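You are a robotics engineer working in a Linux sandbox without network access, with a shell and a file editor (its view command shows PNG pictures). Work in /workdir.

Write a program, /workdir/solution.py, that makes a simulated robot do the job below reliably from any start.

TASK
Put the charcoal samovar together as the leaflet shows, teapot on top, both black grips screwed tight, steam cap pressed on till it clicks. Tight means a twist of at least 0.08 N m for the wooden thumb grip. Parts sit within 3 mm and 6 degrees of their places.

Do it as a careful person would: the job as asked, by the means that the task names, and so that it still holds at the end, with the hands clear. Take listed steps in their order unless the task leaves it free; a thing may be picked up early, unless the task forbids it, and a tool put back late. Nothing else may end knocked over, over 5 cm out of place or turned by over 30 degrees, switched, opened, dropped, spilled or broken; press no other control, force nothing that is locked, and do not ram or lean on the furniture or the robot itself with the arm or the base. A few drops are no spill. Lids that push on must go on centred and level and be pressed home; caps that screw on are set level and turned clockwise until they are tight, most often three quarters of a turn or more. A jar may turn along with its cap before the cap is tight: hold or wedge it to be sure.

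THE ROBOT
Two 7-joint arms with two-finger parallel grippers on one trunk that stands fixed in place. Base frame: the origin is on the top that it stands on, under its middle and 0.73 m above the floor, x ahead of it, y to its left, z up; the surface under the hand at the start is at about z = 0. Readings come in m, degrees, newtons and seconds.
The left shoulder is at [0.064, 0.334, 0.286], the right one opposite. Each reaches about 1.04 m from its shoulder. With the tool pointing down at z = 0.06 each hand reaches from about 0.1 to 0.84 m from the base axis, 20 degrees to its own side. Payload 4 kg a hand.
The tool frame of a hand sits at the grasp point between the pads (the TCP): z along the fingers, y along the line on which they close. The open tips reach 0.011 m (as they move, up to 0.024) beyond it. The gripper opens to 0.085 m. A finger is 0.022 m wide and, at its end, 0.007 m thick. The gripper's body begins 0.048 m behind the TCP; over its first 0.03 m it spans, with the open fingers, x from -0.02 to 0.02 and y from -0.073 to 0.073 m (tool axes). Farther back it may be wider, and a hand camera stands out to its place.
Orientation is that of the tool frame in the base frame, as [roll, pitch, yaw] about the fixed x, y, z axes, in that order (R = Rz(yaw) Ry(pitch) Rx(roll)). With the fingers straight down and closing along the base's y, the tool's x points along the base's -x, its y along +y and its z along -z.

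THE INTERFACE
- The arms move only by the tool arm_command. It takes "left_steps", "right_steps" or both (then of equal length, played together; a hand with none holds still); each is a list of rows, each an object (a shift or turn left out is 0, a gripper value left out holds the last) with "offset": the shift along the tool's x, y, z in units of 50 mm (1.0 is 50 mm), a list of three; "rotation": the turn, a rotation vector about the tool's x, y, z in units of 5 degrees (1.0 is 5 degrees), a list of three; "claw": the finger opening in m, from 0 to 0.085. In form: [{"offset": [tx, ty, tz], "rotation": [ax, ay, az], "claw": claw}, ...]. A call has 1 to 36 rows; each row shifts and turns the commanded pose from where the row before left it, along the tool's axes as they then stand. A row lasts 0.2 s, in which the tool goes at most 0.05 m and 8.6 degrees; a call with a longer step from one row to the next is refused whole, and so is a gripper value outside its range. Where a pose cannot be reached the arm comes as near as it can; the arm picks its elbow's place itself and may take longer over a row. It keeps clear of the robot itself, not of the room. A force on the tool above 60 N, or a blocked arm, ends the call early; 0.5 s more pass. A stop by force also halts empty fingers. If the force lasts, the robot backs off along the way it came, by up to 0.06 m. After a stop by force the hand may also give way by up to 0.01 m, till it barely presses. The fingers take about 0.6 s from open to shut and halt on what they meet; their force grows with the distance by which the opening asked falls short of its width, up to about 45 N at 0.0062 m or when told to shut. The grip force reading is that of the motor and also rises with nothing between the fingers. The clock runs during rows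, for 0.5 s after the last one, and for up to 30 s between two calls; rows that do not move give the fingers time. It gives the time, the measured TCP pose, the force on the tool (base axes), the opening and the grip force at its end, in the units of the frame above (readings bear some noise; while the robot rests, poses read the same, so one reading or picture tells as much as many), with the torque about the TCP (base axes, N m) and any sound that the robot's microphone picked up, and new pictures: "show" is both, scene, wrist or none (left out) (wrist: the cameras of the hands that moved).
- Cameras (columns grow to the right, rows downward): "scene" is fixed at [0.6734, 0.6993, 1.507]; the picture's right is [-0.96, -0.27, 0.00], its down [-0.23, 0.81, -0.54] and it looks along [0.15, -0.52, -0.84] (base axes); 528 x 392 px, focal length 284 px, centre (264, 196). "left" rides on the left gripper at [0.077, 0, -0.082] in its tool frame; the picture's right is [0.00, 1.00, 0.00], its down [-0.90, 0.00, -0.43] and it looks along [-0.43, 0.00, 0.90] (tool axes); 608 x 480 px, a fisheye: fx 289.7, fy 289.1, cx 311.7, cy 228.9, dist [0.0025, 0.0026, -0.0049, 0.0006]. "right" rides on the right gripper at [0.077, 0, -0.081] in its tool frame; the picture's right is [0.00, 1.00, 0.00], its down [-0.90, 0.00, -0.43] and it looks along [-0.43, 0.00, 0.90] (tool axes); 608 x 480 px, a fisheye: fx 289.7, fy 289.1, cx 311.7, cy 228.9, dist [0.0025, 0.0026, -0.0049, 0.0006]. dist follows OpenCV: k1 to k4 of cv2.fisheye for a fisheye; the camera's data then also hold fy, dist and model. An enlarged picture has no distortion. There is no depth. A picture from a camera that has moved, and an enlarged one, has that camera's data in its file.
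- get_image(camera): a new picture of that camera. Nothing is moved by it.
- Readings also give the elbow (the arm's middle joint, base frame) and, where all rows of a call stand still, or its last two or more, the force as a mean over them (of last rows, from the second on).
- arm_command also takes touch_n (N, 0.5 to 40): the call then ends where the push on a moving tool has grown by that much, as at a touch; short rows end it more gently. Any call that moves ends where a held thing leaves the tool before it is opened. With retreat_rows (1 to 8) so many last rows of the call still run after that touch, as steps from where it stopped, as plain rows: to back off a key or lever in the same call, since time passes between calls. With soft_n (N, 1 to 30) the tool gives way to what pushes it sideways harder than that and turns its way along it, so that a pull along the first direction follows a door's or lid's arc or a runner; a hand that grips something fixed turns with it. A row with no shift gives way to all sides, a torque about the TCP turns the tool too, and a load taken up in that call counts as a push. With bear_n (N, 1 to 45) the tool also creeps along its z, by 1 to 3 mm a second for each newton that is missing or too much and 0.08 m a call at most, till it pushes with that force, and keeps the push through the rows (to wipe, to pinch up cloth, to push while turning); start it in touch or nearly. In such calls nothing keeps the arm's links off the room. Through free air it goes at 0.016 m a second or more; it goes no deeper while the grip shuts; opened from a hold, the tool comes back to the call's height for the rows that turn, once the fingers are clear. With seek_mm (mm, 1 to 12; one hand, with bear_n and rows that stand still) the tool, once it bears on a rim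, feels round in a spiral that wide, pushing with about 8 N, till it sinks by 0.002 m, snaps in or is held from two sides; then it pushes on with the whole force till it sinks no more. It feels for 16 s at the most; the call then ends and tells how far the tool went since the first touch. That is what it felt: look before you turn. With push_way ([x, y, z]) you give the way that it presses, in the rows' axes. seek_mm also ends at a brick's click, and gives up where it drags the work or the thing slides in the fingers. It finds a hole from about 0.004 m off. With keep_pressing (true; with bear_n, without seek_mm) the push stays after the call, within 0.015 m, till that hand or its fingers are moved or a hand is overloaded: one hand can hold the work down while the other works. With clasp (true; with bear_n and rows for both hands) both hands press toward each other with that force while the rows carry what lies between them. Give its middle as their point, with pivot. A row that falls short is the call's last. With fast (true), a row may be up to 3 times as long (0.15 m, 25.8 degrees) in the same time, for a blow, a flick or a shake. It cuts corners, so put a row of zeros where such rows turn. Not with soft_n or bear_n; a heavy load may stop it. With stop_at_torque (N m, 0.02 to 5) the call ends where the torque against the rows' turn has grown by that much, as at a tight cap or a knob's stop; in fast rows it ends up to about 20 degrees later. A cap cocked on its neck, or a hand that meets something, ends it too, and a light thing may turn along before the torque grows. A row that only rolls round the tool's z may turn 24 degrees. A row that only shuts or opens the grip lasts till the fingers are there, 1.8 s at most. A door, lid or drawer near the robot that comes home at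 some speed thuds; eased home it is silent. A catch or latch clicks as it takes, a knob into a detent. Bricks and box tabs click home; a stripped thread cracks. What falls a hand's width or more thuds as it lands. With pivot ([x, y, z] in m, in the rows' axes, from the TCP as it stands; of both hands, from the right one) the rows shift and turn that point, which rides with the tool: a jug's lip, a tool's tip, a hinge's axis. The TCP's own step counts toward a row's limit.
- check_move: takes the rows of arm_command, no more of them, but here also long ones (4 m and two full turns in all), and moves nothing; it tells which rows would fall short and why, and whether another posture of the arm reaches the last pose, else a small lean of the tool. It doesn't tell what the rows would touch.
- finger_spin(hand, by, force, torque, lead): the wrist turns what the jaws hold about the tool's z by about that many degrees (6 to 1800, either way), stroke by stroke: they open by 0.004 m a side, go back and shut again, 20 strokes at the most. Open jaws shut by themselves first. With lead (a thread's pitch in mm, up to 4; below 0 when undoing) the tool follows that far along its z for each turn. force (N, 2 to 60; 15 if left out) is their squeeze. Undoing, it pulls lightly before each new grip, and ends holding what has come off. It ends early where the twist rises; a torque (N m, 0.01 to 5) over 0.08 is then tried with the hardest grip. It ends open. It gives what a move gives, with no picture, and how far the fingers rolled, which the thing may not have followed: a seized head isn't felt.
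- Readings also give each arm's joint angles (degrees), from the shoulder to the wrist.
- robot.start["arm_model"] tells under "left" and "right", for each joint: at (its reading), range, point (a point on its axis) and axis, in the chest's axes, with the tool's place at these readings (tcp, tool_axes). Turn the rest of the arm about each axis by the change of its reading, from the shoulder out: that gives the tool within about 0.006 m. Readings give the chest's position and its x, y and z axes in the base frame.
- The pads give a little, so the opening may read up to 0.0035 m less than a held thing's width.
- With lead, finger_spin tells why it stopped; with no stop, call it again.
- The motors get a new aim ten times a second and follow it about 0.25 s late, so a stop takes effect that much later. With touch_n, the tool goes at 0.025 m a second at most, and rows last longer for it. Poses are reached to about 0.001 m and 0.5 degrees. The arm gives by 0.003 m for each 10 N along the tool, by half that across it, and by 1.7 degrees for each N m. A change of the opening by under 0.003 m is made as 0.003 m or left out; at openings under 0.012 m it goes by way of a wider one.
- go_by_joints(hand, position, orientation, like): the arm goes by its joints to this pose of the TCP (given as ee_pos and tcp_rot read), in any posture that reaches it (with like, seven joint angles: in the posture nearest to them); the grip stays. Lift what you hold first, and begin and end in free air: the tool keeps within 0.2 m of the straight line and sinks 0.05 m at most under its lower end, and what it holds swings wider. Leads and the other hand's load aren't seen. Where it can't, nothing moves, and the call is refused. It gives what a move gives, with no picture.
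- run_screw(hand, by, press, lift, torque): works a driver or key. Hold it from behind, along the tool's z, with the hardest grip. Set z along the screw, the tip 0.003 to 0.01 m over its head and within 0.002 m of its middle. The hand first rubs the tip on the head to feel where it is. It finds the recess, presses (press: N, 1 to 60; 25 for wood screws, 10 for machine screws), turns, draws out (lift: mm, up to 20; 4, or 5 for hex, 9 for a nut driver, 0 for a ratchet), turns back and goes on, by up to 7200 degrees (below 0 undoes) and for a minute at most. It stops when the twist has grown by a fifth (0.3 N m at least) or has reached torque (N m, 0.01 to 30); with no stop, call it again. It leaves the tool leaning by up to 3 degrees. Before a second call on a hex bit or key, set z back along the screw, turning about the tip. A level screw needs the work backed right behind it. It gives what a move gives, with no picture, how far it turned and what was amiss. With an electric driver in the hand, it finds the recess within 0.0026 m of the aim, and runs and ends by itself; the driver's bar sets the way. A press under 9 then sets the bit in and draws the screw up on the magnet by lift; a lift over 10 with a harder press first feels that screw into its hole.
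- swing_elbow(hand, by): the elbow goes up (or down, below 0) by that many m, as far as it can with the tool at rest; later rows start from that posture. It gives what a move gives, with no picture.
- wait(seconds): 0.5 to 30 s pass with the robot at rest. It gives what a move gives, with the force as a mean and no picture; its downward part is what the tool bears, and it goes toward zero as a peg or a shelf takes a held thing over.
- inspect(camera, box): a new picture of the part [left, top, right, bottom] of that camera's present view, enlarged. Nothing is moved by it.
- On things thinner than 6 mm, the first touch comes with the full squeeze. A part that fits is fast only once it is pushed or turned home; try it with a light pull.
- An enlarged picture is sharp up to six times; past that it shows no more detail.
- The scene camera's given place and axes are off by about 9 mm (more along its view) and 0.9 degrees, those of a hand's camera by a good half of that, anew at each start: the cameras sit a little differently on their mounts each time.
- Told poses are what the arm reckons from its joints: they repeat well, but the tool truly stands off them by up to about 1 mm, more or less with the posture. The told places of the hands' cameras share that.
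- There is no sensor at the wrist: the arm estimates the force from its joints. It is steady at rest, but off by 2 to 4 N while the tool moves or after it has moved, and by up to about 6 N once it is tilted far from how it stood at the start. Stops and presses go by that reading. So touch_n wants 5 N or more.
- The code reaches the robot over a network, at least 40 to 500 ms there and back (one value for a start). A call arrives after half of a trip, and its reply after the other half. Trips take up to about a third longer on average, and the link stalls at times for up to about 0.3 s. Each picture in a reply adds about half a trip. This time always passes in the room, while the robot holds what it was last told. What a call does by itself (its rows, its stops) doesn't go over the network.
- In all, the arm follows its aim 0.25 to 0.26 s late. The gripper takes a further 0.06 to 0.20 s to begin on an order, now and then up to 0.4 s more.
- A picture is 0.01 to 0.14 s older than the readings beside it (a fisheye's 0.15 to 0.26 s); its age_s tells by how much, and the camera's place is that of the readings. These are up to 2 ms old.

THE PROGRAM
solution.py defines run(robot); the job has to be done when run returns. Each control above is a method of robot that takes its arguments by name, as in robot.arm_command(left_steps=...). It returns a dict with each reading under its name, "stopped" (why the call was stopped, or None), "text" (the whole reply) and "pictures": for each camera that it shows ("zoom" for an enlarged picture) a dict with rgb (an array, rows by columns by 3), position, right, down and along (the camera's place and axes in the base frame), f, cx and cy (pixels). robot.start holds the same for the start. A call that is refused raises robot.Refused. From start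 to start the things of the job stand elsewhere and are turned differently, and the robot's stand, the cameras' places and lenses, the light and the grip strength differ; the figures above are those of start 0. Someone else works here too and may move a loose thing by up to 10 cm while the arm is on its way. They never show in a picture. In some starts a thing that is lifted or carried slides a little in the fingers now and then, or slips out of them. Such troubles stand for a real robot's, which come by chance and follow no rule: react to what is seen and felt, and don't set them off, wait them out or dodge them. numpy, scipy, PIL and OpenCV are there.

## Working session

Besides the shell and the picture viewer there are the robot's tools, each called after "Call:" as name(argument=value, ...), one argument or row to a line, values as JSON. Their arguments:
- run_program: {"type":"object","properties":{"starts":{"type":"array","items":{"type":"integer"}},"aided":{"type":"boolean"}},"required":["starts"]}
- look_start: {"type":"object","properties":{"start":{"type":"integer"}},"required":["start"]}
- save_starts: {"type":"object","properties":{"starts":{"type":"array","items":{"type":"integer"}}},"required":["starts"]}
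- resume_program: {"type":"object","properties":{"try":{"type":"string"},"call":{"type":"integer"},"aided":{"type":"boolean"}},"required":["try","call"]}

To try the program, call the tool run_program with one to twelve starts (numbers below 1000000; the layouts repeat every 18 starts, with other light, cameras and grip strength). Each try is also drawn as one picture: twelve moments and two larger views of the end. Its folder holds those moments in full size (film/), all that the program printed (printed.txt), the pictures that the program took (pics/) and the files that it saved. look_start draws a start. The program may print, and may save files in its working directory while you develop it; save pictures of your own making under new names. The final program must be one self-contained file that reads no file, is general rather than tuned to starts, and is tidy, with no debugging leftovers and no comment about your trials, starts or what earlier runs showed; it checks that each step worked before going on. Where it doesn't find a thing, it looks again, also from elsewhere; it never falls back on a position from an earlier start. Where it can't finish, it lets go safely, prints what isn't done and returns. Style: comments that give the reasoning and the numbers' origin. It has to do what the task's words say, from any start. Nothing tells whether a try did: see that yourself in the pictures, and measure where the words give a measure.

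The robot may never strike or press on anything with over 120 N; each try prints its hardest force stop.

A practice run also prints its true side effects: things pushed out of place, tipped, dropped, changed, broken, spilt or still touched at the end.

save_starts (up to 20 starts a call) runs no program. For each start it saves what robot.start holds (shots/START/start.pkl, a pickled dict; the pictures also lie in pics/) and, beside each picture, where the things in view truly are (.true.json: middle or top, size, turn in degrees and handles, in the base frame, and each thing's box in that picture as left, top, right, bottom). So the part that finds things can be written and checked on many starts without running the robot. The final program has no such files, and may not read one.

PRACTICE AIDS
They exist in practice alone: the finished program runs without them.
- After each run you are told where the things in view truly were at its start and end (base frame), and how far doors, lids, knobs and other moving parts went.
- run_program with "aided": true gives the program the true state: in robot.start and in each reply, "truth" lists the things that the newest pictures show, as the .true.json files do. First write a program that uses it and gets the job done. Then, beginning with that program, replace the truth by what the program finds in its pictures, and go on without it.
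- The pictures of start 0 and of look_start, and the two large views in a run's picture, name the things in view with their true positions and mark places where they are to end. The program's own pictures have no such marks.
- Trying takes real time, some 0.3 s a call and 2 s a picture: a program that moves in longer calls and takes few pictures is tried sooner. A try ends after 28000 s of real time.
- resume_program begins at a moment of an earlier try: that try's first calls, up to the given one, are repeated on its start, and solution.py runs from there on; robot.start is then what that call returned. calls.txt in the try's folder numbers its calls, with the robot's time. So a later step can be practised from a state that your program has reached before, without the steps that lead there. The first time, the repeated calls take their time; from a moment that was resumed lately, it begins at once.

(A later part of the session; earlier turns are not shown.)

```bash
cd /workdir; cat dev/src/50_arm.py dev/src/60_scene.py
```

```text
# ---------------------------------------------------------------- one arm

UPPER_ARM, FOREARM, WRIST = 0.4209, 0.3144, 0.3096  # from the joints' places in robot.start["arm_model"]


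def lean_of(tools):
    return angle_between(tools[..., :3, 2], -Z)


def lean_and_yaw(poses):
    """Splits tool poses into the swing from straight down (a rotation vector) and the heading of x before it."""
    x, z = poses[..., :3, 0], poses[..., :3, 2]
    return (unit(np.cross(-Z, z)) * angle_between(-Z, z)[..., None],
            heading(x + x[..., 2:] / (1.0001 - z[..., 2:]) * (z - Z)))


def tool_pose(position, yaw, lean=np.zeros(3)):
    return shift(position) @ turn(lean) @ standing((0, 0, 0), yaw + np.pi) @ DOWN


class Arm:
    def __init__(self, robot, side):
        self.robot, self.side = robot, side
        start = robot.start
        chest = frame(np.transpose(start["chest axes"]), start["chest position"])
        self.shoulder = carry(chest, start["arm_model"][side]["point"][1])
        self.lens = start["pictures"][side]
        self.fix = np.eye(4)  # the camera's true place in its told axes
        self.load = self.held = None  # the part in the fingers, and its pose in the tool's axes
        self.clicked = False
        # Home lies beside the work and above the leaflet, with every joint far from its end.
        outward = np.sign(self.shoulder[1]) * 25 * DEG
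        self.home = tool_pose(self.shoulder + 0.42 * level(outward) + 0.085 * Z, outward)
        self.note(start)

    def note(self, reply):
        """Takes in a reply. Returns whether it ended at the touch or the twist that was asked for."""
        self.reply, self.opening = reply, reply[self.side + "_opening"]
        axes = Rotation.from_euler("xyz", reply[self.side + "_tcp_rot"], degrees=True).as_matrix()
        self.pose = frame(axes, reply[self.side + "_ee_pos"])
        self.clicked |= any(sound in str(reply.get("heard")) for sound in ("snap", "click"))
        if reply["stopped"] and "asked" not in reply["stopped"]:
            raise Trouble(f"the {self.side} arm was stopped ({reply['stopped']})")
        return bool(reply["stopped"])

    def forearm(self, poses):
        """With the elbow up: the wrist's place as seen from the shoulder, and the direction from the elbow to it."""
        wrist = poses[..., :3, 3] - WRIST * poses[..., :3, 2] - self.shoulder
        span = np.linalg.norm(wrist, axis=-1, keepdims=True)
        pitch = np.arcsin(wrist[..., 2:] / span) - np.arccos(
            np.clip((span ** 2 + FOREARM ** 2 - UPPER_ARM ** 2) / (2 * span * FOREARM), -1, 1))
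        return wrist, np.cos(pitch) * level(heading(wrist)) + np.sin(pitch) * Z

    def posture(self, poses):
        """The span from shoulder to wrist, the wrist's bearing and bend, and the tool's roll."""
        wrist, along = self.forearm(poses)
        return (np.linalg.norm(wrist, axis=-1), heading(wrist), angle_between(along, poses[..., :3, 2]),
                wrap(lean_and_yaw(poses)[1] - heading(wrist)))

    def forearm_points(self, poses):
        """Points along the forearm's lower half. It is 45 mm in radius; 15 more allow for the elbow's own choice."""
        wrist, along = self.forearm(poses)
        side = unit(np.cross(Z, wrist))
        grid = [(-back, 0.06 * np.cos(t), 0.06 * np.sin(t)) for back in np.arange(-0.03, FOREARM, 0.04)
                for t in np.linspace(0, np.pi, 5)]
        return (self.shoulder + wrist)[..., None, :] + grid @ np.stack([along, side, np.cross(side, along)], -2)

    def bulk(self, poses):
        """Points on the hand, its load and the forearm, for each of the tool's poses."""
        points = hand_points(self.opening, 14)
        if self.load:
            points = np.concatenate([points, carry(self.held, self.load.shape.cloud)])
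        return np.concatenate([carry(poses, points), self.forearm_points(poses)], -2)

    def strain(self, poses):
        """How near tool poses come to the joints' ends: 0 at ease, about 1 at a limit, infinite beyond it."""
        span, _, bend, roll = self.posture(poses)
        # The elbow's range gives spans of 0.25 to 0.735 m; the wrist bends by 117 and rolls by 175 degrees.
        room = np.array([(span - 0.26) / 0.05, (0.725 - span) / 0.04, (115 * DEG - bend) / (12 * DEG),
                         (165 * DEG - np.abs(roll)) / (80 * DEG)])
        return np.where((room > 0).all(0), (np.maximum(1 - room, 0) ** 2).sum(0), np.inf)

    def rows(self, poses):
        steps = inverse(np.array([self.pose, *poses[:-1]])) @ poses
        return [{"offset": list(offset / 0.05), "rotation": list(vector / (5 * DEG))}
                for offset, vector in zip(steps[:, :3, 3], rotation_vector(steps))]

    def command(self, rows, **options):
        return self.note(self.robot.arm_command(**{self.side + "_steps": rows}, **options))

    def can_follow(self, poses):
        return "fall short" not in self.robot.check_move(**{self.side + "_steps": self.rows(poses)})["text"]

    def curve(self, goal, count, first=np.zeros(3), second=np.zeros(3)):
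        """Poses from here to goal along a cubic curve, whose two control points are pulled off the straight line."""
        u = np.linspace(0, 1, count)[:, None]
        ends = np.array([self.pose, goal])
        (here, there), (leans, yaws), (_, bearings, _, rolls) = ends[:, :3, 3], lean_and_yaw(ends), self.posture(ends)
        position = here + u * (there - here) + 3 * u * (1 - u) * ((1 - u) * first + u * second)
        # Going by the wrist's roll, not by the shorter way round, keeps the last joint off its end.
        sweep = wrap(yaws[1] - yaws[0])
        if abs(sweep) > 20 * DEG:
            sweep = rolls[1] - rolls[0] + wrap(bearings[1] - bearings[0])
        return tool_pose(position, yaws[0] + u[:, 0] * sweep, leans[0] + u * (leans[1] - leans[0]))

    def follow(self, path, pace=0.04, **options):
        """Runs along a dense path, at most pace (m) and 7.5 degrees to a row. Returns whether a touch ended it."""
        steps = inverse(path[:-1]) @ path[1:]
        effort = np.cumsum([0, *np.maximum(np.linalg.norm(steps[:, :3, 3], axis=1) / pace,
                                           np.linalg.norm(rotation_vector(steps), axis=1) / (7.5 * DEG))])
        ends = np.linspace(0, effort[-1], int(effort[-1] / 31) + 2)
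        for begin, end in zip(ends, ends[1:]):
            # Two slower rows ease each end of a call, and two that stand still let the arm settle.
            count = int(end - begin) + 3
            speed = np.minimum(np.minimum(np.arange(1, count + 1), np.arange(count, 0, -1)), 3)
            marks = np.searchsorted(effort, begin + (end - begin) * np.cumsum(speed) / speed.sum() - 1e-9)
            if self.command(self.rows(path[marks]) + [{}] * 2, **options):
                return True
        return False

    def slide(self, goal, pace=0.02, **options):
        """Goes straight to goal."""
        return self.follow(self.curve(goal, 1000), pace, **options)

    def sink(self, tool, high, low, pace, force):
        """Goes to high over tool and on down to low, or to a touch. It is one call, as each adds 0.3 mm of error."""
        path = np.concatenate([self.curve(raised(tool, high), 200), raised(tool, np.linspace(high, low, 800))])
        # A push that grows slowly may pass unfelt, but the arm yields to it and stays short of its aim.
        return self.follow(path, pace, touch_n=force) or self.pose[2, 3] > path[-1, 2, 3] + 2.5 * MM

    def roll(self, angle):
        """Rolls about the tool's z, at most 22 degrees to a row."""
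        count = int(abs(angle) / (22 * DEG)) + 1
        self.command([{"rotation": [0, 0, angle / count / (5 * DEG)]}] * count + [{}])

    def fingers(self, opening):
        self.command([{"claw": float(min(opening, OPEN))}])

    def unwind(self):
        """Goes home by the joints, into the posture with the elbow up and the wrist's roll in mid range."""
        angles = Rotation.from_matrix(self.home[:3, :3]).as_euler("xyz", degrees=True)
        self.note(self.robot.go_by_joints(hand=self.side, position=list(self.home[:3, 3]), orientation=list(angles),
                                          like=[-25, 15, 0, 80, 0, 85, 0]))

    def view(self, picture):
        view = View(picture, self.fix)
        hide_hand(view, self.opening)
        # The camera's told place is steadier than the tool's reading.
        self.pose = view.told @ inverse(MOUNT)
        return view

    def glance(self):
        return self.view(self.robot.get_image(camera=self.side)["pictures"][self.side])

    def look(self, point, radius):
        """An enlarged picture of the ball of that radius round point."""
        x, y, z = carry(inverse(self.pose @ MOUNT @ self.fix), point)
        # The fisheye maps angles off its axis evenly to pixels; a box under 102 px would show no more detail.
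        middle = [self.lens["cx"], self.lens["cy"]] + self.lens["f"] * np.arctan2(np.hypot(x, y), z) * unit([x, y])
        half = np.clip(1.08 * self.lens["f"] * np.arctan2(radius, np.linalg.norm([x, y, z])), 51, 220)
        middle = np.clip(middle, half, np.array(self.lens["rgb"].shape[1::-1]) - half)
        box = [int(v) for v in (*(middle - half), *(middle + half))]
        picture = self.robot.inspect(camera=self.side, box=box)["pictures"]["zoom"]
        # A very wide box, once straightened, shows less in its middle than the whole picture does.
        return self.view(picture) if picture["f"] > self.lens["f"] else self.glance()


# ---------------------------------------------------------------- the table, and ways across it

class Scene:
    """What is known to stand where, and how an arm gets about among it."""

    def __init__(self, robot):
        self.robot, self.random = robot, np.random.default_rng(0)
        self.arms = [Arm(robot, "left"), Arm(robot, "right")]
        self.body, self.parts = samovar_set()
        self.key, self.cover, *self.grips, self.cap = self.parts[:5]
        self.pot = self.parts[7]
        self.board, self.peg, self.leaflet = furnishings()
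        # The robot's own feet: one under each shoulder, and its mast at the origin.
        self.posts = [Thing("post", Shape([rod((0, 0, 0), (0, 0, 340), 52)]), shift(place * (1, 1, 0)))
                      for place in (np.zeros(3), *(arm.shoulder for arm in self.arms))]

    def things(self, *but):
        """All that stands somewhere known, apart from the board."""
        loads = [arm.load for arm in self.arms]
        return [thing for thing in (self.body, *self.parts, self.peg, self.leaflet, *self.posts)
                if thing.pose is not None and thing not in (*but, *loads)]

    def move(self, thing, pose):
        """Notes a new pose of a thing, and takes what is mounted on it along."""
        for part in self.parts:
            if part.mounted and part.host is thing:
                self.move(part, pose @ inverse(thing.pose) @ part.pose)
        thing.pose = pose

    def with_fittings(self, thing):
        """A thing as one with the pieces mounted on it whose places do not hang on how any part has turned."""
        carried, whole = [thing], {"edged": list(thing.shape.edged), "tubes": list(thing.shape.tubes)}
        members = {thing}
        for part in self.parts:  # hosts come before what they carry
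            if part.mounted and part.host in carried:
                carried.append(part)
                for kind, pieces in whole.items():
                    for profile, pose in getattr(part.shape, kind):
                        pose = inverse(thing.pose) @ part.pose @ pose
                        if (part.round and part.host is thing) or apart(pose[:3, 3], 0) < 5 * MM:
                            pieces.append((profile, pose))
                            members.add(part)
        whole = Thing(thing.name, Shape(*whole.values(), blunt=thing.shape.blunt / DEG), thing.pose)
        whole.members = members
        return whole

    def gap(self, points, things):
        """The least distance of each group of points (last two axes) from the things, up to FAR."""
        flat = points.reshape(-1, 3)
        gap, low, high = np.full(len(flat), FAR), flat.min(0), flat.max(0)
        for thing in things:
            if np.linalg.norm(thing.middle - np.clip(thing.middle, low, high)) < thing.shape.radius + FAR:
                gap = np.minimum(gap, thing.shape.distance(carry(inverse(thing.pose), flat)))
        return gap.reshape(points.shape[:-1]).min(-1)

    def ground(self, points, margin=2 * MM):
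        """The height of the table or the board under points; the board counts as margin wider."""
        if self.leaflet.pose is None:  # until the tallest thing has been found, it may stand anywhere
            return np.full(points.shape[:-1], self.leaflet.shape.high[2])
        return BOARD_TOP * (np.abs(carry(inverse(self.board.pose), points)[..., :2]) < BOARD_HALF + margin).all(-1)

    def height(self, points):
        """The least height of each group of points over the ground."""
        return (points[..., 2] - self.ground(points)).min(-1)

    def route(self, arm, goal):
        """Clear curves to goal, as the pulls on their control points, the shortest first."""
        random = np.random.default_rng(0)
        across = (goal[:3, 3] - arm.pose[:3, 3]) * (1, 1, 0) / 3
        choices = []
        for size in np.linspace(0, 1, 160):
            # Most curves rise first and come down last; some also bow sideways, round what is too tall to cross.
            bow = size * random.normal(0, 0.14, 3) * (1, 1, 0)
            pulls = [bow + size * (random.normal(0, 0.04, 3) + random.uniform(0, 0.45) * Z)
                     + random.uniform(0, min(1, 4 * size)) * sign * across for sign in (-1, 1)]
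            path = arm.curve(goal, 40, *pulls)
            run = np.cumsum([0, *np.linalg.norm(np.diff(path[:, :3, 3], axis=0), axis=1)])
            strain = arm.strain(path[2:])
            if np.isfinite(strain).all():
                choices.append((run[-1] + 0.05 * strain.mean(), pulls, path, run))
        for _, pulls, path, run in sorted(choices, key=lambda choice: choice[0]):
            points = arm.bulk(path)
            gap = np.minimum(self.gap(points, self.things()), self.height(points))
            # A way keeps 25 mm off everything, except where its ends are nearer than that.
            needed = np.minimum(np.minimum(gap[0] + 0.25 * run, gap[-1] + 0.25 * (run[-1] - run)) - 2 * MM, 25 * MM)
            if (gap >= needed).all():
                yield pulls

    def travel(self, arm, goal, onward=()):
        """Takes the hand to goal by a clear way, if it can go on from there through the poses onward."""
        for pulls in itertools.islice(self.route(arm, goal), 4):
            if arm.can_follow(np.array([*arm.curve(goal, 21, *pulls)[1:], *onward])):
                arm.follow(arm.curve(goal, 1500, *pulls))
                return True
        return False

    def step_back(self):
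        """Takes both hands from their start, level and over everything, to near home, and sets the joints in order."""
        for arm in self.arms:
            arm.follow(arm.curve(frame(arm.pose[:3, :3], arm.home[:3, 3] * (1, 0.8, 1)), 500))
            arm.unwind()

    def go_home(self, arm):
        if not self.travel(arm, arm.home):
            raise Trouble(f"the {arm.side} arm finds no way home")

    def reach(self, arm, goal, onward=()):
        """Travels with the other arm out of the way. If no way leads there, it tries again from home, unwound."""
        for other in self.arms:
            if other is not arm and np.linalg.norm(other.pose[:3, 3] - other.home[:3, 3]) > 0.03:
                self.go_home(other)
        if self.travel(arm, goal, onward):
            return True
        self.go_home(arm)
        if not arm.load:
            arm.unwind()
        return self.travel(arm, goal, onward)

    def vantage(self, point, distance, radius=0.02, arms=None, unlike=()):
        """Takes a camera to where it sees a ball round point from about that distance; returns its arm.

        It looks as nearly straight down as is easy, and at least 25 degrees otherwise than the views in unlike.
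        """
        random, count, choices = self.random, 1500, []
        for arm in arms or self.arms:
            slant = random.uniform(0, 50 * DEG, count)
            back = np.sin(slant)[:, None] * level(random.uniform(0, 2 * np.pi, count)) + np.outer(np.cos(slant), Z)
            eyes = point + back * distance * random.uniform(0.9, 1.3, (count, 1))
            lean = random.normal(0, 12 * DEG, (count, 3)) * (1, 1, 0) + 0.5 * np.cross(-Z, -back)
            tools = tool_pose(eyes, heading(point - arm.shoulder) + random.uniform(-2.4, 2.4, count), lean)
            tools = tools @ shift(-MOUNT[:3, 3])
            # The picture is free from about 20 degrees outward of the fingers' line to 30 inward, where they show.
            x, y, z = np.einsum("nij,ni->jn", tools[:, :3, :3], -back)
            spare = np.minimum(25 * DEG - np.abs(np.arctan2(x, z) + 5 * DEG), 40 * DEG - np.abs(np.arctan2(y, z)))
            good = (spare > min(radius / distance, 18 * DEG)) & (self.height(carry(tools, [0.03 * Z])) > 0.015)
            for view in unlike:
                good &= angle_between(back, view.camera[:3, 3] - point) > 25 * DEG
            tools, eyes = tools[good], eyes[good]
            cost = (arm.strain(tools) + (slant[good] / (35 * DEG)) ** 2 + (lean_of(tools) / (50 * DEG)) ** 2
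                    + 4 * np.linalg.norm(eyes - point, axis=1) + 1.5 * apart(tools[:, :3, 3], arm.pose[:3, 3])
                    + 0.2 * np.linalg.norm(rotation_vector(inverse(arm.pose) @ tools), axis=1))
            choices += [(c, arm, tool, eye) for c, tool, eye in zip(cost, tools, eyes) if np.isfinite(c)]
        others = [thing for thing in self.things() if np.linalg.norm(thing.middle - point) > 0.01]
        choices = sorted(choices, key=lambda choice: choice[0])[:150]
        for k, (cost, arm, tool, eye) in enumerate(choices):
            sight = self.gap(np.linspace(point + 0.04 * unit(eye - point), eye, 25), others)
            choices[k] = (cost + 60 * max(min(radius, FAR) - sight, 0), arm, tool)
        clear = ((arm, tool) for _, arm, tool in sorted(choices, key=lambda choice: choice[0])
                 if self.gap(arm.bulk(tool), self.things()) > 20 * MM)
        for arm, tool in itertools.islice(clear, 6):
            if self.reach(arm, tool):
                return arm
        raise Trouble("no place to look from is within reach")
```

```bash
cd /workdir; cat dev/src/65_eyes.py dev/src/67_find.py
```

```text
# ---------------------------------------------------------------- keeping track of things by sight

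THERE = 0.35  # a thing meets 0.5 to 0.9 of its edges where it is expected, and under 0.15 when it is gone


def spread(across, up, tilt, spin):
    """How far a thing may be off: in mm across and along its axis, in degrees of tilt and about its axis."""
    return np.array([across * MM, across * MM, up * MM, tilt * DEG, tilt * DEG, spin * DEG])


class Eyes(Scene):
    def aim(self, views, thing, pose):
        """Tells the views which things stand in the way of one that is looked for at pose."""
        middle = carry(pose, thing.shape.middle)
        placed = [(other, other.pose) for other in self.things(*thing.members)]
        placed += [(arm.load, arm.pose @ arm.held) for arm in self.arms if arm.load not in (None, thing)]
        for view in views:
            eye, view.blockers = view.camera[:3, 3], []
            for other, at in placed:
                centre = carry(at, other.shape.middle)
                closest = eye + np.clip((centre - eye) @ (middle - eye) / np.sum((middle - eye) ** 2), 0, 1) * (middle - eye)
                if len(other.shape.bands) and np.linalg.norm(centre - closest) < other.shape.radius + thing.shape.radius:
                    view.blockers.append((other.shape, inverse(view.camera) @ at))

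    def refit(self, thing, views, pose, allowed, reach=0.0, pivot=None):
        """Fits a thing near pose. With reach, its place in the last view is first searched for that far around."""
        self.aim(views, thing, pose)
        pivot = pose @ shift(thing.shape.middle[2] * Z) if pivot is None else pivot
        starts = [np.zeros(6)]
        for guess in search(thing.shape, views[-1], [pose], reach, 0.6 * MM, 1) if reach else ():
            found = carry(guess, thing.shape.middle)
            moved, ray = (found - np.array([carry(pose, thing.shape.middle), views[-1].camera[:3, 3]])) @ pivot[:3, :3]
            # The search cannot tell depth, so the likeliest place on the line of sight is taken.
            weighted = ray / (allowed[:3] + 1e-6) ** 2
            starts.append(np.r_[moved - ray * (moved @ weighted) / (ray @ weighted), 0, 0, 0])
        return max((fit(thing.shape, views, pose, allowed, COARSE + FINE, pivot, x) for x in starts),
                   key=lambda match: match.share)

    def spun(self, thing, views, pose, most=180):
        """The pose turned about its axis, by up to most degrees, to where the thing's details fit best."""
        core, details = thing.shape.split()
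        self.aim(views, thing, pose)
        for view in views:
            view.blockers.append((core, inverse(view.camera) @ pose))
        # Steps of 2 degrees bring a detail 55 mm off the axis to within 1 mm of its place.
        guesses = pose @ standing((0, 0, 0), np.arange(-most, most, 2) * DEG)
        turns = [heading((inverse(pose) @ guess)[:3, 0])
                 for guess in search(details, views[-1], guesses, 1.2 * MM, 1.2 * MM, 12)]
        matches = [fit(details, views, pose @ turn(Z * angle), spread(0.5, 0.5, 0, 3), (4, 3, 2, 1.5, 1)) for angle in turns]
        self.aim(views, thing, pose)
        best = max(matches, key=lambda match: match.merit, default=Match(pose, 0, 0))
        return pose @ turn(Z * heading((inverse(pose) @ best.pose)[:3, 0]))

    def calibrate(self, arm):
        """Measures how the arm's camera sits on its mount, from four views of the open body. Returns these."""
        body, views, seen = self.body, [], []
        top = carry(body.pose, 0.18 * Z)
        outward = heading(top - arm.shoulder)
        # Rolling the hand shows the mount's sideways error and tilt; shifting it shows the error in its roll.
        for roll, beside in ((-100, 0.04), (-10, -0.05), (10, 0.05), (100, -0.04)):
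            yaw = outward + roll * DEG
            position = top + 0.12 * Z + beside * level(yaw + np.pi / 2)
            position -= max(0, apart(position, arm.shoulder) - 0.6) * level(outward)
            if self.reach(arm, tool_pose(position, yaw)):
                view = arm.look(top - 0.02 * Z, 0.125)
                match = self.refit(body, [view], body.pose, spread(15, 15, 1.5, 3), 30 * MM)
                if match.share > 0.5:
                    views.append(view)
                    seen.append(inverse(view.camera) @ match.pose)
        if len(views) < 3:
            raise Trouble(f"the {arm.side} camera does not make out the body")

        def place(x, view):
            return inverse(view.told @ nudge(x[6:])) @ body.pose @ nudge(x[:6])

        marks = np.array([(0, 0, 200), (0, 70, 165), (70, -40, 165), (-70, -40, 165)]) * MM
        allowed = np.r_[spread(20, 0, 0, 5), spread(8, 12, 1, 1)]
        x = allowed * least_squares(lambda u: np.r_[u, np.ravel([
            carry(place(allowed * u, view), marks) - carry(pose, marks) for view, pose in zip(views, seen)]) / (0.3 * MM)],
            np.zeros(12)).x
        x, share, _ = solve(body.shape, views, place, allowed, FINE, x)
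        if share < 0.5:
            raise Trouble(f"the {arm.side} camera's views of the body do not agree")
        arm.fix, body.pose = nudge(x[6:]), body.pose @ nudge(x[:6])
        return views

    def check_standing(self, thing, views, reach, turning, alone=False):
        """Looks for a thing that stands flat at a known height and may have turned by about turning degrees.

        If it is still there, its pose is brought up to date.
        """
        whole, pose = thing if alone else self.with_fittings(thing), thing.pose
        if turning > 5 and not thing.round:
            pose = self.spun(whole, views, pose, turning)
        match = self.refit(whole, views, pose, spread(2, 0, 0, 0 if thing.round else min(turning, 2)), reach)
        if match.share > THERE:
            self.move(thing, match.pose)
        return match.share > THERE

    def check_body(self, arm, turning):
        """Measures the body from where the hand is, which cancels the error of the arm's reckoning around there."""
        view = arm.look(carry(self.body.pose, 0.16 * Z), 0.135)
        return self.check_standing(self.body, [view], 15 * MM, turning), view

    def check_load(self, arm):
        """Measures how the part lies in the fingers: the pads fix it along y, but it may slide and tip between them."""
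        part = arm.load
        view = arm.look(carry(arm.pose @ arm.held, part.shape.middle), part.shape.radius + 12 * MM)
        pose, pivot = arm.pose @ arm.held, arm.pose @ shift((tip_reach(arm.opening) - 5 * MM) * Z)
        allowed = np.r_[np.array([2, 0.5, 1]) * MM, np.array([0.3, 3, 0.5]) * DEG]
        match = self.refit(part, [view], pose, allowed, 5 * MM, pivot)
        if match.share < 0.6:
            tipped = pivot @ turn(np.outer(np.arange(-48, 49, 6) * DEG, Y)) @ inverse(pivot) @ pose
            for guess in search(part.shape, view, tipped, 12 * MM, 1 * MM, 5):
                # The search cannot tell depth, so the part is put back between the pads before it is fitted.
                guess = shift(pivot[:3, 1] * (pivot[:3, 1] @ (pose - guess)[:3, 3])) @ guess
                other = fit(part.shape, [view], guess, allowed * (2, 1, 4, 1, 2, 1), COARSE + FINE, pivot)
                if other.share > match.share + 0.05:
                    match = other
        if match.share < THERE:
            raise Trouble("it is not seen in the fingers")
        arm.held = inverse(arm.pose) @ match.pose


# ---------------------------------------------------------------- finding things

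# The ground on which parts are looked for, in the board's axes, at about the height of a part's middle.
FIELD = np.stack(np.meshgrid(np.arange(-0.56, 0.56, CELL), np.arange(-0.27, 0.27, CELL), [0.022]), -1)[:, :, 0]


class Finder(Eyes):
    def __init__(self, robot):
        super().__init__(robot)
        self.glances = [(arm, arm.view(arm.lens)) for arm in self.arms]

    def get_bearings(self):
        """Finds the body, measures both cameras' mounts on it, then finds the board and the leaflet."""
        self.glances += [(arm, arm.glance()) for arm in self.arms]
        self.find_body([view for _, view in self.glances])
        close = []
        for arm in self.arms:
            close += [(arm, view) for view in self.calibrate(arm)]
            self.glances.append((arm, arm.glance()))
        for arm, view in self.glances + close:
            view.camera = view.told @ arm.fix
        # Only the tap tells the body's front from its back, and any one view may hide it.
        body, views = self.body, [view for _, view in close]
        body.pose = max(body.pose @ spins(2), key=lambda pose: fit(body.shape, views, pose, spread(1, 1, 0, 1), FINE).merit)
        views = [view for _, view in self.glances]
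        poses = table_poses(range(0, 180, 5))
        bears_body = (np.abs(carry(inverse(poses), [self.body.pose[:3, 3]])[:, 0, :2]) < BOARD_HALF).all(1)
        self.find_flat(self.board, BOARD_CORNERS, poses[bears_body], views)
        # The leaflet stands to be read: behind one of the board's edges, and facing the board.
        poses = table_poses(range(0, 360, 6))
        ahead, foot = (np.abs(carry(inverse(self.board.pose) @ poses, [(0, -d, 0)])[:, 0, :2]) for d in (0.25, 0))
        self.find_flat(self.leaflet, LEAFLET_CORNERS, poses[(ahead < BOARD_HALF).all(1) & (foot > BOARD_HALF).any(1)], views)

    def find_body(self, views):
        """The body is the one tall brass thing: all pictures are less pale just inside its wall than just outside."""
        shape = self.body.shape if self.body.pose is None else self.with_fittings(self.body).shape
        poses, ring = table_poses([0], BOARD_TOP), level(np.arange(12) * 30 * DEG)

        def wall(width):
            return [np.concatenate([r * ring + h * Z for h in (0.09, 0.15)]) for r in (0.08 + width, 0.071 - width)]

        for attempt in range(6):
            pose = roughly(views, wall, poses)
            arm = self.vantage(carry(pose, 0.15 * Z), 0.26, 0.12)
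            view = arm.look(carry(pose, 0.15 * Z), 0.16)
            match = max((fit(shape, [view], guess, spread(15, 10, 1, 5))
                         for guess in search(shape, view, pose @ spins(36), 0.06, 2.5 * MM, 8)),
                        key=lambda match: match.merit)
            if match.share > 0.5:
                self.move(self.body, upright(match.pose, BOARD_TOP))
                return
            views = [*views, arm.glance()]
            if attempt % 2:  # each place gets two looks
                poses = poses[apart(poses[:, :3, 3], pose[:3, 3]) > 0.06]
        raise Trouble("the body is not found")

    def keep_track_of_body(self):
        """Looks at the body from above, and finds it anew if it has been moved. Returns the arm that looked."""
        for _ in range(3):
            arm = self.vantage(carry(self.body.pose, 0.16 * Z), 0.28, 0.12)
            seen, view = self.check_body(arm, 2)
            if seen:
                return arm, view
            self.find_body([arm.glance()])
        raise Trouble("the body is not where it seems to be")

    def find_flat(self, thing, corners, poses, views):
        """Finds the board or the leaflet, and looks at it from elsewhere until another look changes nothing."""
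        last, near = np.full(3, np.inf), []
        for _ in range(8):
            pose = roughly(views, lambda width: border(corners * MM, width), poses)
            match = fit(thing.shape, views, pose, spread(10, 0, 0, 2), COARSE + FINE, pose)
            middle = carry(match.pose, thing.shape.middle)
            if apart(middle, last) < 0.03:
                # Whole pictures meet 0.3 to 0.7 of the outline at the right place, and about 0.1 at a wrong one.
                if match.share > 0.2:
                    thing.pose = match.pose
                    return
                poses = poses[apart(carry(poses, [thing.shape.middle])[:, 0], middle) > 0.05]
            last, near = middle, [self.vantage(middle, 0.42, 0.15, unlike=near).glance()]
            views += near
        raise Trouble(f"the {thing.name} is not found")

    def proposals(self, view):
        """Which cells of the field a whole picture shows well, and the spots there that nothing known explains."""
        to_camera, ground = inverse(view.camera), carry(self.board.pose, FIELD)
        known = covered(view, [carry(to_camera @ thing.pose, cloud) for thing in self.things()
                               for cloud in thing.shape.clouds], 2)
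        pixels = view.project(ground)
        shown = sample(view.free * ~known, pixels, cv2.INTER_NEAREST) > 0
        # A spot near the picture's border or the fingers is left for a view that shows the whole of it.
        whole = sample(cv2.erode(view.free, np.ones((51, 51), np.uint8)), pixels, cv2.INTER_NEAREST) > 0
        near = shown & whole & (angle_between(view.camera[:3, 3] - ground, Z) < 40 * DEG)
        return near, [(contrast, ground[tuple(cell)])
                      for contrast, cell in blobs(sample(log_colours(view.rgb, 0.7), pixels), shown) if near[tuple(cell)]]

    def find(self, wanted, around=None):
        """Looks over the table, from around outward, until the wanted things have been found."""
        ground = carry(self.board.pose, FIELD)
        beyond = np.linalg.norm(np.maximum(np.abs(FIELD[..., :2]) - BOARD_HALF, 0), axis=2)
        likely = np.exp(-beyond / 0.04) * (1 if around is None else np.exp(-apart(ground, around) / 0.1))
        for faintest, distance in ((0.2, 0.33), (0.12, 0.27), (0.07, 0.3)):
            unseen = likely.copy()
            for _ in range(10):
                if all(thing.pose is not None for thing in wanted):
                    return
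                taken = self.gap(ground[::4, ::4, None] + np.outer([0, 0.06, 0.12], Z), self.things()) < 0.02
                unseen *= ~np.kron(taken, np.ones((4, 4), bool))[:len(unseen)]
                worth = cv2.GaussianBlur(unseen, (0, 0), 0.07 / CELL) * (unseen > 0) * self.random.uniform(0.9, 1, unseen.shape)
                point = ground[np.unravel_index(worth.argmax(), worth.shape)]
                unseen[apart(ground, point) < 0.04] = 0
                arm = self.vantage(point, distance, 0.1)
                view, tried = arm.glance(), []
                near, spots = self.proposals(view)
                unseen[near] = 0
                while any(thing.pose is None for thing in wanted):
                    spots = [spot for spot in spots if spot[0] > faintest and all(apart(spot[1], p) > 0.02 for p in tried)]
                    if not spots or len(tried) > 11:
                        break
                    tried.append(spots[0][1])
                    if self.identify(arm, tried[-1]):
                        spots = self.proposals(view)[1]

    def identify(self, arm, point):
        """Looks closely at a spot, for the two large parts first. Returns whether a missing thing was found there."""
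        for large, radius in ((True, 0.13), (False, 0.07)):
            missing = [thing for thing in (*self.parts, self.peg) if thing.pose is None and thing.large == large]
            if missing:
                view = arm.look(point, radius)
                match, thing = max(((self.recognise(thing, view, point), thing) for thing in missing),
                                   key=lambda pair: pair[0].merit * pair[0].sure)
                if match.sure:
                    thing.pose = match.pose
                    return True
        return False

    def recognise(self, thing, view, point):
        """The best fit of a thing that rests on the ground and covers point: standing, upside down, or anyhow."""
        shape, eye = thing.shape, view.camera[:3, 3]
        scale = view.f / np.linalg.norm(point - eye)
        blur = np.clip(shape.radius / 18, 1 * MM, 3 * MM)
        widths = np.geomspace(max(0.1 * shape.radius * scale, 4), 1.5, 7)
        if thing.large:
            groups = [([Z], 36, 3), (directions(80)[1:6], 12, 3)]  # these can only be picked up when nearly upright
        else:
            groups = [([Z], 36, 3), ([-Z], 12, 1), (directions(200 if thing.round else 110)[1:-1], 10, 14)]
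        self.aim([view], thing, shift(point - shape.middle))
        finalists = [Match(shift(point), 0, 0)]
        for axes, count, keep in groups:
            turns = spins(1) if thing.round else spins(count)[:count // len(thing.turns)]
            ways = (np.array([swing(Z, axis) for axis in axes])[:, None] @ turns).reshape(-1, 4, 4)
            found = search(shape, view, shift(point) @ ways @ shift(-shape.middle), 0.8 * shape.radius + 6 * MM, blur, keep)
            if len(axes) == 1:
                found = [frame((swing(pose[:3, 2], axes[0]) @ pose)[:3, :3], pose[:3, 3]) for pose in found]
            rough = [self.rest_fit(thing, view, there, widths, 9) for pose in found for there in self.settled(thing, pose, eye)]
            rough = [match for match in rough if self.covers(thing, view, match.pose, point)]
            if rough:
                pose = max(rough, key=lambda match: match.merit).pose
                match = self.rest_fit(thing, view, pose, FINE)
                if thing.large and match.share > 0.4:
                    match = self.rest_fit(thing, view, self.spun(thing, [view], match.pose), FINE)
                finalists.append(match)
        return max(finalists, key=lambda match: match.worth)

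    def examine(self, arm, part):
        """Looks at a loose part from where the hand is, and brings its pose up to date or forgets it."""
        view = arm.look(part.middle, part.shape.radius + 20 * MM)
        anew = self.recognise(part, view, part.middle)
        same = self.rest_fit(part, view, part.pose)
        match = anew if anew.sure and anew.worth > 1.03 * same.worth else same
        if match.share < 0.45:
            part.forget()
            raise Trouble("it is no longer where it was")
        part.pose = nearest(match.pose @ (spins(360) if part.round else part.turns), part.pose)

    def settled(self, thing, pose, eye):
        """The pose slid along the line of sight until the thing rests on the board, or on the table beside it."""
        ray = carry(pose, thing.shape.middle) - eye
        for height in (BOARD_TOP, 0):
            there = shift(ray * (height - carry(pose, thing.shape.cloud)[:, 2].min()) / ray[2]) @ pose
            borne = self.ground(carry(there, thing.shape.middle), 4 * MM) > 0
            points = carry(there, thing.shape.cloud)
            if borne if height else (points[:, 2] - self.ground(points, -4 * MM)).min() > -4 * MM:
                yield there

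    def rest_fit(self, thing, view, pose, widths=COARSE + FINE, spacing=5):
        """Fits a thing that rests on the ground: one that stands flat has a known height and no tilt."""
        allowed = spread(4, 0.3, 0, 0 if thing.round else 8) if is_flat(pose) else spread(4, 2, 8, 8)
        match = fit(thing.shape, [view], pose, allowed, widths, shift(carry(pose, thing.shape.middle[2] * Z)), spacing=spacing)
        # Resting on the ground tells its distance better than its size in the picture does.
        for there in self.settled(thing, match.pose, view.camera[:3, 3]):
            if alike(there, match.pose, 5 * MM, 1 * DEG):
                return match._replace(pose=there)
        return match

    def covers(self, thing, view, pose, point):
        """Whether the thing has room at pose, most of it would be in the picture, and in front of point or near it."""
        if self.gap(carry(pose, thing.shape.cloud), self.things(thing)) < -6 * MM:
            return False
        pixels = view.project(carry(pose, thing.shape.cloud))
        beside = -cv2.pointPolygonTest(cv2.convexHull(pixels.astype(np.float32)), view.project(point), True)
        return view.sees(pixels).mean() > 0.6 and beside < 8 * MM * view.f / np.linalg.norm(point - view.camera[:3, 3])
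```

```bash
cd /workdir; cat dev/src/70_plan.py dev/src/80_handle.py
```

```text
# ---------------------------------------------------------------- choosing a grasp

HOVER = 60 * MM  # the hand looks from this far over its grasp: the tips then clear the tallest part by 40 mm
ABOVE = 15 * MM  # a load waits this far over the height at which it could first touch
TAKE_SPARE, LEAVE_SPARE = 14 * MM, 8 * MM  # how much wider than the part the fingers come and go
MOST_LEAN = 74 * DEG  # beyond this the wrist would touch the table
SEAT_LEAN = 39 * DEG  # up to here the camera still sees the seat, and the hand keeps clear of the samovar
MOST_TIP = 75 * DEG  # one grasp tips a part by this much at ease: from 45 degrees of lean to 30 the other way

Target = namedtuple("Target", "poses any_spin entry drop lean is_seat")
Plan = namedtuple("Plan", "cost arm grasp width target")


def grasp_table(part):
    """Ways to pinch a part: tool poses in its axes, widths, costs, and families that differ only on the pad."""
    lean, across, deep = (v.ravel() for v in np.meshgrid(np.arange(-170, 181, 10), np.arange(-9, 10, 3) * MM,
                                                         np.arange(-4, 14) * MM))
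    table = []
    for number, hold in enumerate(part.holds):
        width = hold.width * MM
        tip = tip_reach(width)
        line = np.outer(np.arange(hold.low + 0.25, hold.high, 0.5), Z * MM)
        aside = shift(hold.x * MM * X) @ hold.turns
        tools = (shift(line.mean(0)) @ turn(np.outer(lean * DEG, Y)) @ DOWN
                 @ shift(np.column_stack([across, 0 * deep, deep - tip])))
        x, _, z = np.moveaxis(carry(inverse(tools), line), -1, 0)
        # bite is the length (mm) of the held stretch that lies on the pad; near the pad's edge it counts less.
        bite = 0.5 * np.clip(np.minimum(PAD_HALF - np.abs(x), tip - z) / (2.5 * MM), 0, 1).sum(1)
        depth = np.where(np.abs(x) < PAD_HALF, tip - z, 0).max(1)
        room = [part.shape.distance(carry(aside[0] @ tools, tip_points(width) + ahead * Z).reshape(-1, 3))
                .reshape(len(tools), -1).min(1) for ahead in (0, 1 * MM)]
        good = (bite >= min(2.5, 0.9 * (hold.high - hold.low))) & (room[0] > 1 * MM)
        cost = (5 / np.clip(bite, 1, 10) + 0.15 * (room[1] < 1 * MM) + 12 * np.abs(across) + 8 * np.abs(deep)
                + 1.5 * number + 60 * np.maximum(4.5 * MM - depth, 0))
        for k, spin in enumerate(aside):
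            table.append((spin @ tools[good], np.full(good.sum(), width), cost[good],
                          (number * 100 + k) * 1000 + lean[good]))
    return [np.concatenate(column) for column in zip(*table)]


def tools_at(target, grasps):
    """The tool's pose for each grasp (rows) as it lets go at each of the target's poses (columns)."""
    if target.any_spin:
        grasps = standing((0, 0, 0), np.pi / 2 - heading(grasps[:, :3, 1])) @ grasps
    return raised(target.poses, target.drop)[None] @ grasps[:, None]


class Planner(Finder):
    def __init__(self, robot):
        super().__init__(robot)
        self.grasps = {part: grasp_table(part) for part in self.parts}
        self.refused = []  # (arm, pose) that the arm turned out not to reach

    def awkwardness(self, arm, tools, lift):
        """The cost of tool poses that the hand has to come down to from lift above."""
        cost = (arm.strain(tools) + arm.strain(raised(tools, lift))) / 2 + (lean_of(tools) / (35 * DEG)) ** 2
        for other, pose in self.refused:
            if other is arm:
                alike = np.abs((tools - pose) * (1, 1, 1, 8)).max((-1, -2)) < 0.35
                cost = np.where(alike, np.inf, cost)
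        return cost

    def tightness(self, arm, tool, width, spare, lift, part):
        """The cost of how near the hand comes to other things on its way down to tool; infinite if it touches."""
        wide = min(width + spare, OPEN)
        for spacing, steps in ((25, 1), (6, 4)):  # a few points rule out most poses quickly
            points = np.concatenate([carry(tool, hand_points(width, spacing)), arm.forearm_points(tool),
                                     *carry(raised(tool, np.linspace(0, lift, steps)), hand_points(wide, spacing))])
            gap = self.gap(points, self.things(part))
            # A plan leaves a millimetre for the part to lie otherwise in the fingers than was meant.
            if min(gap, self.height(points)) < (0.2 if arm.load else 1.2) * MM:
                return np.inf
        return 4 * MM / (gap + 1 * MM)

    def placing(self, arm, part, grasp, width, target):
        """The best of the target's poses for this grasp, as its cost and the tool's pose."""
        tools = tools_at(target, grasp[None])[0]
        costs = self.awkwardness(arm, tools, target.entry + ABOVE) + np.where(lean_of(tools) > target.lean, np.inf, 0)
        if arm.load:
            costs += 0.15 * np.linalg.norm(rotation_vector(inverse(arm.pose) @ tools), axis=1)
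        best = np.inf, None
        for tried, k in enumerate(np.argsort(costs)[:100]):
            if costs[k] + 0.13 < best[0] and (arm.load or tried < 2 or best[1] is None):
                cost = costs[k] + self.tightness(arm, tools[k], width, LEAVE_SPARE, target.entry + ABOVE, part)
                best = min(best, (cost, tools[k]), key=lambda choice: choice[0])
        return best

    def plan_for(self, part, target):
        """The best arm and grasp to take the part from where it is to the target, or None."""
        grasps, widths, costs, families = self.grasps[part]
        keep = np.flatnonzero(lean_of(part.pose @ grasps) < MOST_LEAN)
        # All the target's poses are as high as its first two, and tilted like one of these.
        at_goal = tools_at(target._replace(poses=target.poses[:2]), grasps[keep])
        at_goal = at_goal[np.arange(len(keep)), lean_of(at_goal).argmin(1)]
        fine = lean_of(at_goal) <= target.lean
        keep, at_goal = keep[fine], at_goal[fine]
        costs = costs.copy()
        for width in np.unique(widths[keep]):
            these = widths[keep] == width
            corners = np.concatenate([tip_points(w)[[0, 8, 9, 10, 11, 19, 20, 21]] for w in (width, width + TAKE_SPARE)])
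            here, there = carry(part.pose @ grasps[keep[these]], corners), carry(at_goal[these], corners)
            room = np.min([self.height(here), self.height(there), self.gap(here, self.things(part))], 0)
            costs[keep[these]] += np.where(room < 1.3 * MM, np.inf, 0.6 * MM / np.maximum(room, 1 * MM))
        keep = keep[np.argsort(costs[keep])]
        keep = keep[np.unique(families[keep], return_index=True)[1]]
        choices = []
        for arm in self.arms if len(keep) else ():
            taking = costs[keep] + self.awkwardness(arm, part.pose @ grasps[keep], HOVER)
            taking += 0.3 * np.linalg.norm(arm.pose[:3, 3] - part.pose[:3, 3])
            leaving = self.awkwardness(arm, tools_at(target, grasps[keep]), target.entry + ABOVE).min(1)
            choices += [(a + b, a, arm, g) for a, b, g in zip(taking, leaving, keep) if np.isfinite(a + b)]
        plans = []
        # The costly check of the whole hand goes to the likeliest choices only, until eight have passed it.
        for least, taking, arm, g in sorted(choices, key=lambda choice: choice[0]):
            if len(plans) == 8 or any(least + 0.3 > plan.cost for plan in plans):
                break
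            tool = part.pose @ grasps[g]
            hand = np.concatenate([carry(tool, hand_points(widths[g] + 3 * MM, 6)), *carry(
                raised(tool, np.linspace(0.1, 0.7, 4) * HOVER), hand_points(widths[g] + TAKE_SPARE - 4 * MM, 6))])
            cost = taking + self.tightness(arm, tool, widths[g], TAKE_SPARE, HOVER, part)
            if np.isfinite(cost) and self.gap(hand, [part]) > 0.3 * MM:
                cost += self.placing(arm, part, grasps[g], widths[g], target)[0]
                if np.isfinite(cost):
                    plans.append(Plan(cost, arm, grasps[g], widths[g], target))
        return min(plans, key=lambda plan: plan.cost, default=None)

    def seat_target(self, part):
        """The part's seats. In a stack, the play of each part is used to lean it back toward the body's axis."""
        seats = part.seats()
        if part.host.round:
            seats = shift(np.clip((part.due() - seats[0])[:3, 3] / 2, -0.5 * MM, 0.5 * MM) * (1, 1, 0)) @ seats
        return Target(seats, part.round, part.entry, part.drop, SEAT_LEAN, True)

    def rest_target(self, part, tilt):
        """Free places on the board to leave the part at that tilt, in easy reach of an arm that also reaches its seat."""
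        grid = np.stack(np.meshgrid(np.arange(-0.4, 0.41, 0.02), np.arange(-0.11, 0.12, 0.02), [BOARD_TOP]), -1)
        spots = carry(self.board.pose, grid.reshape(-1, 3))
        ring = level(np.arange(12) * 30 * DEG)
        room = self.gap(spots[:, None] + np.concatenate([r * ring + h * Z for h in (0.015, 0.08, 0.13)
                                                         for r in (0.01, part.shape.radius + 0.02)]), self.things(part))
        seat = part.seats()[0, :3, 3] + (part.entry + 0.05) * Z
        ease = [sum(arm.strain(tool_pose(p, heading(p - arm.shoulder))) for p in (spots + 0.03 * Z, seat))
                for arm in self.arms]
        cost = np.minimum(np.min(ease, 0), 9) + 30 * MM / np.maximum(room, 0.1 * MM) + 2 * apart(spots, part.middle)
        chosen = []
        while len(chosen) < 8:
            chosen.append(spots[cost.argmin()])
            cost[apart(spots, chosen[-1]) < 0.06] += 9
        poses = (shift(np.array(chosen))[:, None] @ spins(12)).reshape(-1, 4, 4)
        if tilt > 40 * DEG:
            # It will be stood up by a hand that leans over from its top end, so it has to point a way that allows that.
            tools = poses[:, None] @ tool_pose(0.03 * Z, np.array([np.pi, 0]), np.outer([50, 30], DEG * Y))
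            ease = np.min([(arm.strain(tools) + arm.strain(raised(tools, HOVER))).sum(1) for arm in self.arms], 0)
            ease += 30 * (FAR - self.gap(carry(tools[:, 0], hand_points(OPEN, 14)), self.things(part)))
            poses = poses[np.argsort(ease)[:40]]
        _, y, z = (part.shape.cloud - part.shape.middle[2] * Z).T
        ways = (standing((np.abs(y) * np.sin(tilt) - z * np.cos(tilt)).max() * Z, np.array([0, np.pi]))
                @ turn(np.outer([tilt, -tilt], Y)) @ shift(-part.shape.middle[2] * Z))
        return Target((poses[:, None] @ ways).reshape(-1, 4, 4), True, 30 * MM, 1.5 * MM * (tilt > 0), MOST_LEAN, False)

    def targets(self, part):
        """Where a part may go next, the best first: its seat, a rest from which it falls nearer to upright, any rest."""
        yield self.seat_target(part)
        tilt = angle_between(part.pose[:3, 2], Z)
        # The key stands on a narrow end, and would not right itself.
        less = [0] if part is self.key else np.arange(max(tilt - MOST_TIP, 0), tilt, 15 * DEG)
        for goal in (*less, tilt):
            yield self.rest_target(part, goal)

    def plan(self, part):
        for target in self.targets(part):
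            plan = self.plan_for(part, target)
            if plan:
                return plan
        raise Trouble("no grasp is within reach")


# ---------------------------------------------------------------- taking a part and putting it down

TOUCH = 7  # N: the force reading is off by up to 4 N while the tool moves


class Handler(Planner):
    def approach(self, part):
        """Brings a hand over the part. Returns a plan that still suits the part as it is seen from there."""
        for attempt in range(6):
            plan, planned = self.plan(part), part.pose
            tool = planned @ plan.grasp
            if not self.reach(plan.arm, raised(tool, HOVER), [tool]):
                self.refused.append((plan.arm, tool))
                continue
            self.examine(plan.arm, part)
            if alike(planned, part.pose, (3 + attempt) * MM, (5 + 2 * attempt) * DEG):
                return plan
        raise Trouble("no grasp works out")

    def pinch(self, part, plan, opening):
        """Lowers the hand from over its grasp, and shuts it on the part."""
        arm, tool = plan.arm, part.pose @ plan.grasp
        arm.fingers(plan.width + TAKE_SPARE)
        if arm.sink(tool, HOVER - 15 * MM, 0, 5 * MM, TOUCH + 3):
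            if arm.pose[2, 3] > tool[2, 3] + 3 * MM:
                self.refused.append((arm, tool))
                raise Trouble("the fingers met something on the way down")
            arm.slide(raised(arm.pose, 1.5 * MM))
        arm.fingers(opening)
        # The pads give, so the opening may read up to 3.5 mm under the width.
        if not max(plan.width - 4 * MM, 1 * MM) < arm.opening < plan.width + 2 * MM:
            raise Trouble("the fingers did not close on it")

    def take(self, part):
        """Picks the part up. Returns the arm, and the target that the grasp was chosen for."""
        plan = self.approach(part)
        arm = plan.arm
        self.pinch(part, plan, 0)
        arm.load, arm.held = part, inverse(arm.pose) @ part.pose
        arm.slide(raised(arm.pose, HOVER), 15 * MM)
        self.check_load(arm)
        return arm, plan.target

    def let_go(self, arm):
        """Opens the fingers a little, rises clear and opens them wide."""
        if arm.load:
            arm.load.pose = arm.pose @ arm.held
        arm.load = None
        arm.fingers(arm.opening + LEAVE_SPARE)
        arm.slide(raised(arm.pose, HOVER))
        arm.fingers(OPEN)

    def tool_for(self, arm, target):
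        tool = self.placing(arm, arm.load, inverse(arm.held), arm.opening, target)[1]
        if tool is None:
            raise Trouble("the hand cannot bring it to its place as it is held")
        return tool

    def stop_beside(self, arm, over, mouth, radius):
        """Takes the load beside the tool pose over, to where the camera sees past it and steeply down on mouth."""
        view = View(arm.lens)
        view.told = view.camera = MOUNT
        hide_hand(view, arm.opening)
        view.free[covered(view, [carry(inverse(MOUNT) @ arm.held, cloud) for cloud in arm.load.shape.clouds], 8)] = 0
        steps = np.arange(-0.14, 0.15, 0.02)
        offsets = np.stack(np.meshgrid(steps, steps, [0, 0.03, 0.07]), -1).reshape(-1, 3)
        stops = shift(offsets) @ over
        eyes = (stops @ MOUNT)[:, :3, 3]
        rings = mouth + np.concatenate([r * level(np.arange(12) * 30 * DEG) for r in (radius / 3, radius)])
        shown = view.sees(view.project(carry(inverse(stops), rings))).mean(1)
        cost = (5 * (1 - shown) + (angle_between(eyes - mouth, Z) / (35 * DEG)) ** 2
                + 5 * np.linalg.norm(offsets, axis=1) + arm.strain(stops))
        clear = (stops[k] for k in np.argsort(cost) if np.isfinite(cost[k])
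                 and self.gap(np.linspace(mouth + 0.03 * unit(eyes[k] - mouth), eyes[k], 25), self.things()) > 8 * MM
                 and self.gap(arm.bulk(stops[k]), self.things()) > 12 * MM)
        if not any(self.reach(arm, stop, [over]) for stop in itertools.islice(clear, 3)):
            raise Trouble("no way leads to its place")

    def check_seat(self, arm):
        """Measures the load's seat with the camera that also measures the load, so that its errors cancel."""
        part = arm.load
        over = raised(self.tool_for(arm, self.seat_target(part)), part.entry + ABOVE)
        mouth, radius = carry(part.seats()[0], part.entry * Z), part.shape.high[1] + 12 * MM
        self.stop_beside(arm, over, mouth, radius - 8 * MM)
        # From so near, the handles hardly show, so the body's heading is taken as known.
        wide = self.check_body(arm, 0.2)[1]
        mouth = carry(part.seats()[0], part.entry * Z)
        # The body is measured alone here, as the cover has 0.5 mm of play on it.
        turning, alone = (0.2, True) if part.host is self.body else (24, False)
        if not self.check_standing(part.host, [arm.look(mouth, radius), wide], 5 * MM, turning, alone):
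            raise Trouble(f"the {part.host.name} is no longer where it was")

    def line_up(self, arm, target, watch):
        """Brings the load to just over the target, and again if it has slid on the way. Returns the tool's goal."""
        for _ in range(3):
            held, tool = arm.held, self.tool_for(arm, target)
            if not self.reach(arm, raised(tool, target.entry + ABOVE), [tool]):
                self.refused.append((arm, tool))
                continue
            if watch:
                self.check_load(arm)
            if alike(held, arm.held, 4 * MM, 4 * DEG):
                return nearest(tools_at(target, inverse(arm.held)[None])[0], tool)
        raise Trouble("it does not get in line with its place")

    def put(self, arm, target, watch=True):
        """Lowers the load until it touches. If it catches on a rim, it is lifted and tried again a little aside."""
        for offset in [np.zeros(3)] * 2 + list(0.9 * MM * level(np.arange(4) * 90 * DEG)):
            tool = shift(offset) @ self.line_up(arm, target, watch)
            # Heights are good to 1 mm on a seat. A harder push would drag the part aside, as the arm yields.
            arm.sink(tool, target.entry + 8 * MM, 0 if target.drop else -1.5 * MM, 2 * MM, TOUCH)
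            if arm.pose[2, 3] - tool[2, 3] < (arm.load.proud + 2 * MM if target.is_seat else 6 * MM):
                return
            arm.slide(raised(tool, target.entry + ABOVE))
        raise Trouble("it does not go in")

    def set_down(self, arm, target, watch=True):
        """Leaves the load at a place of rest, and looks how it has settled there."""
        part = arm.load
        self.put(arm, target, watch)
        self.let_go(arm)
        part.pose = raised(part.pose, -target.drop)
        self.examine(arm, part)

    def free_hand(self, arm):
        """Leaves the hand empty, open and in free air, whatever it was doing."""
        part = arm.load
        if part:
            arm.slide(raised(arm.pose, 30 * MM))
            part.pose = arm.pose @ arm.held
        if part and arm.opening < 1 * MM:
            part.forget()
            arm.load = None
        if arm.load:
            targets = (self.rest_target(part, tilt * DEG) for tilt in range(0, 181, 15))
            fitting = (target for target in targets
                       if self.placing(arm, part, inverse(arm.held), arm.opening, target)[1] is not None)
            target = next(fitting, None)
            if not target:
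                raise Trouble("there is no place to put it down")
            self.set_down(arm, target, watch=False)
        if arm.opening < OPEN - 3 * MM:
            self.let_go(arm)
```

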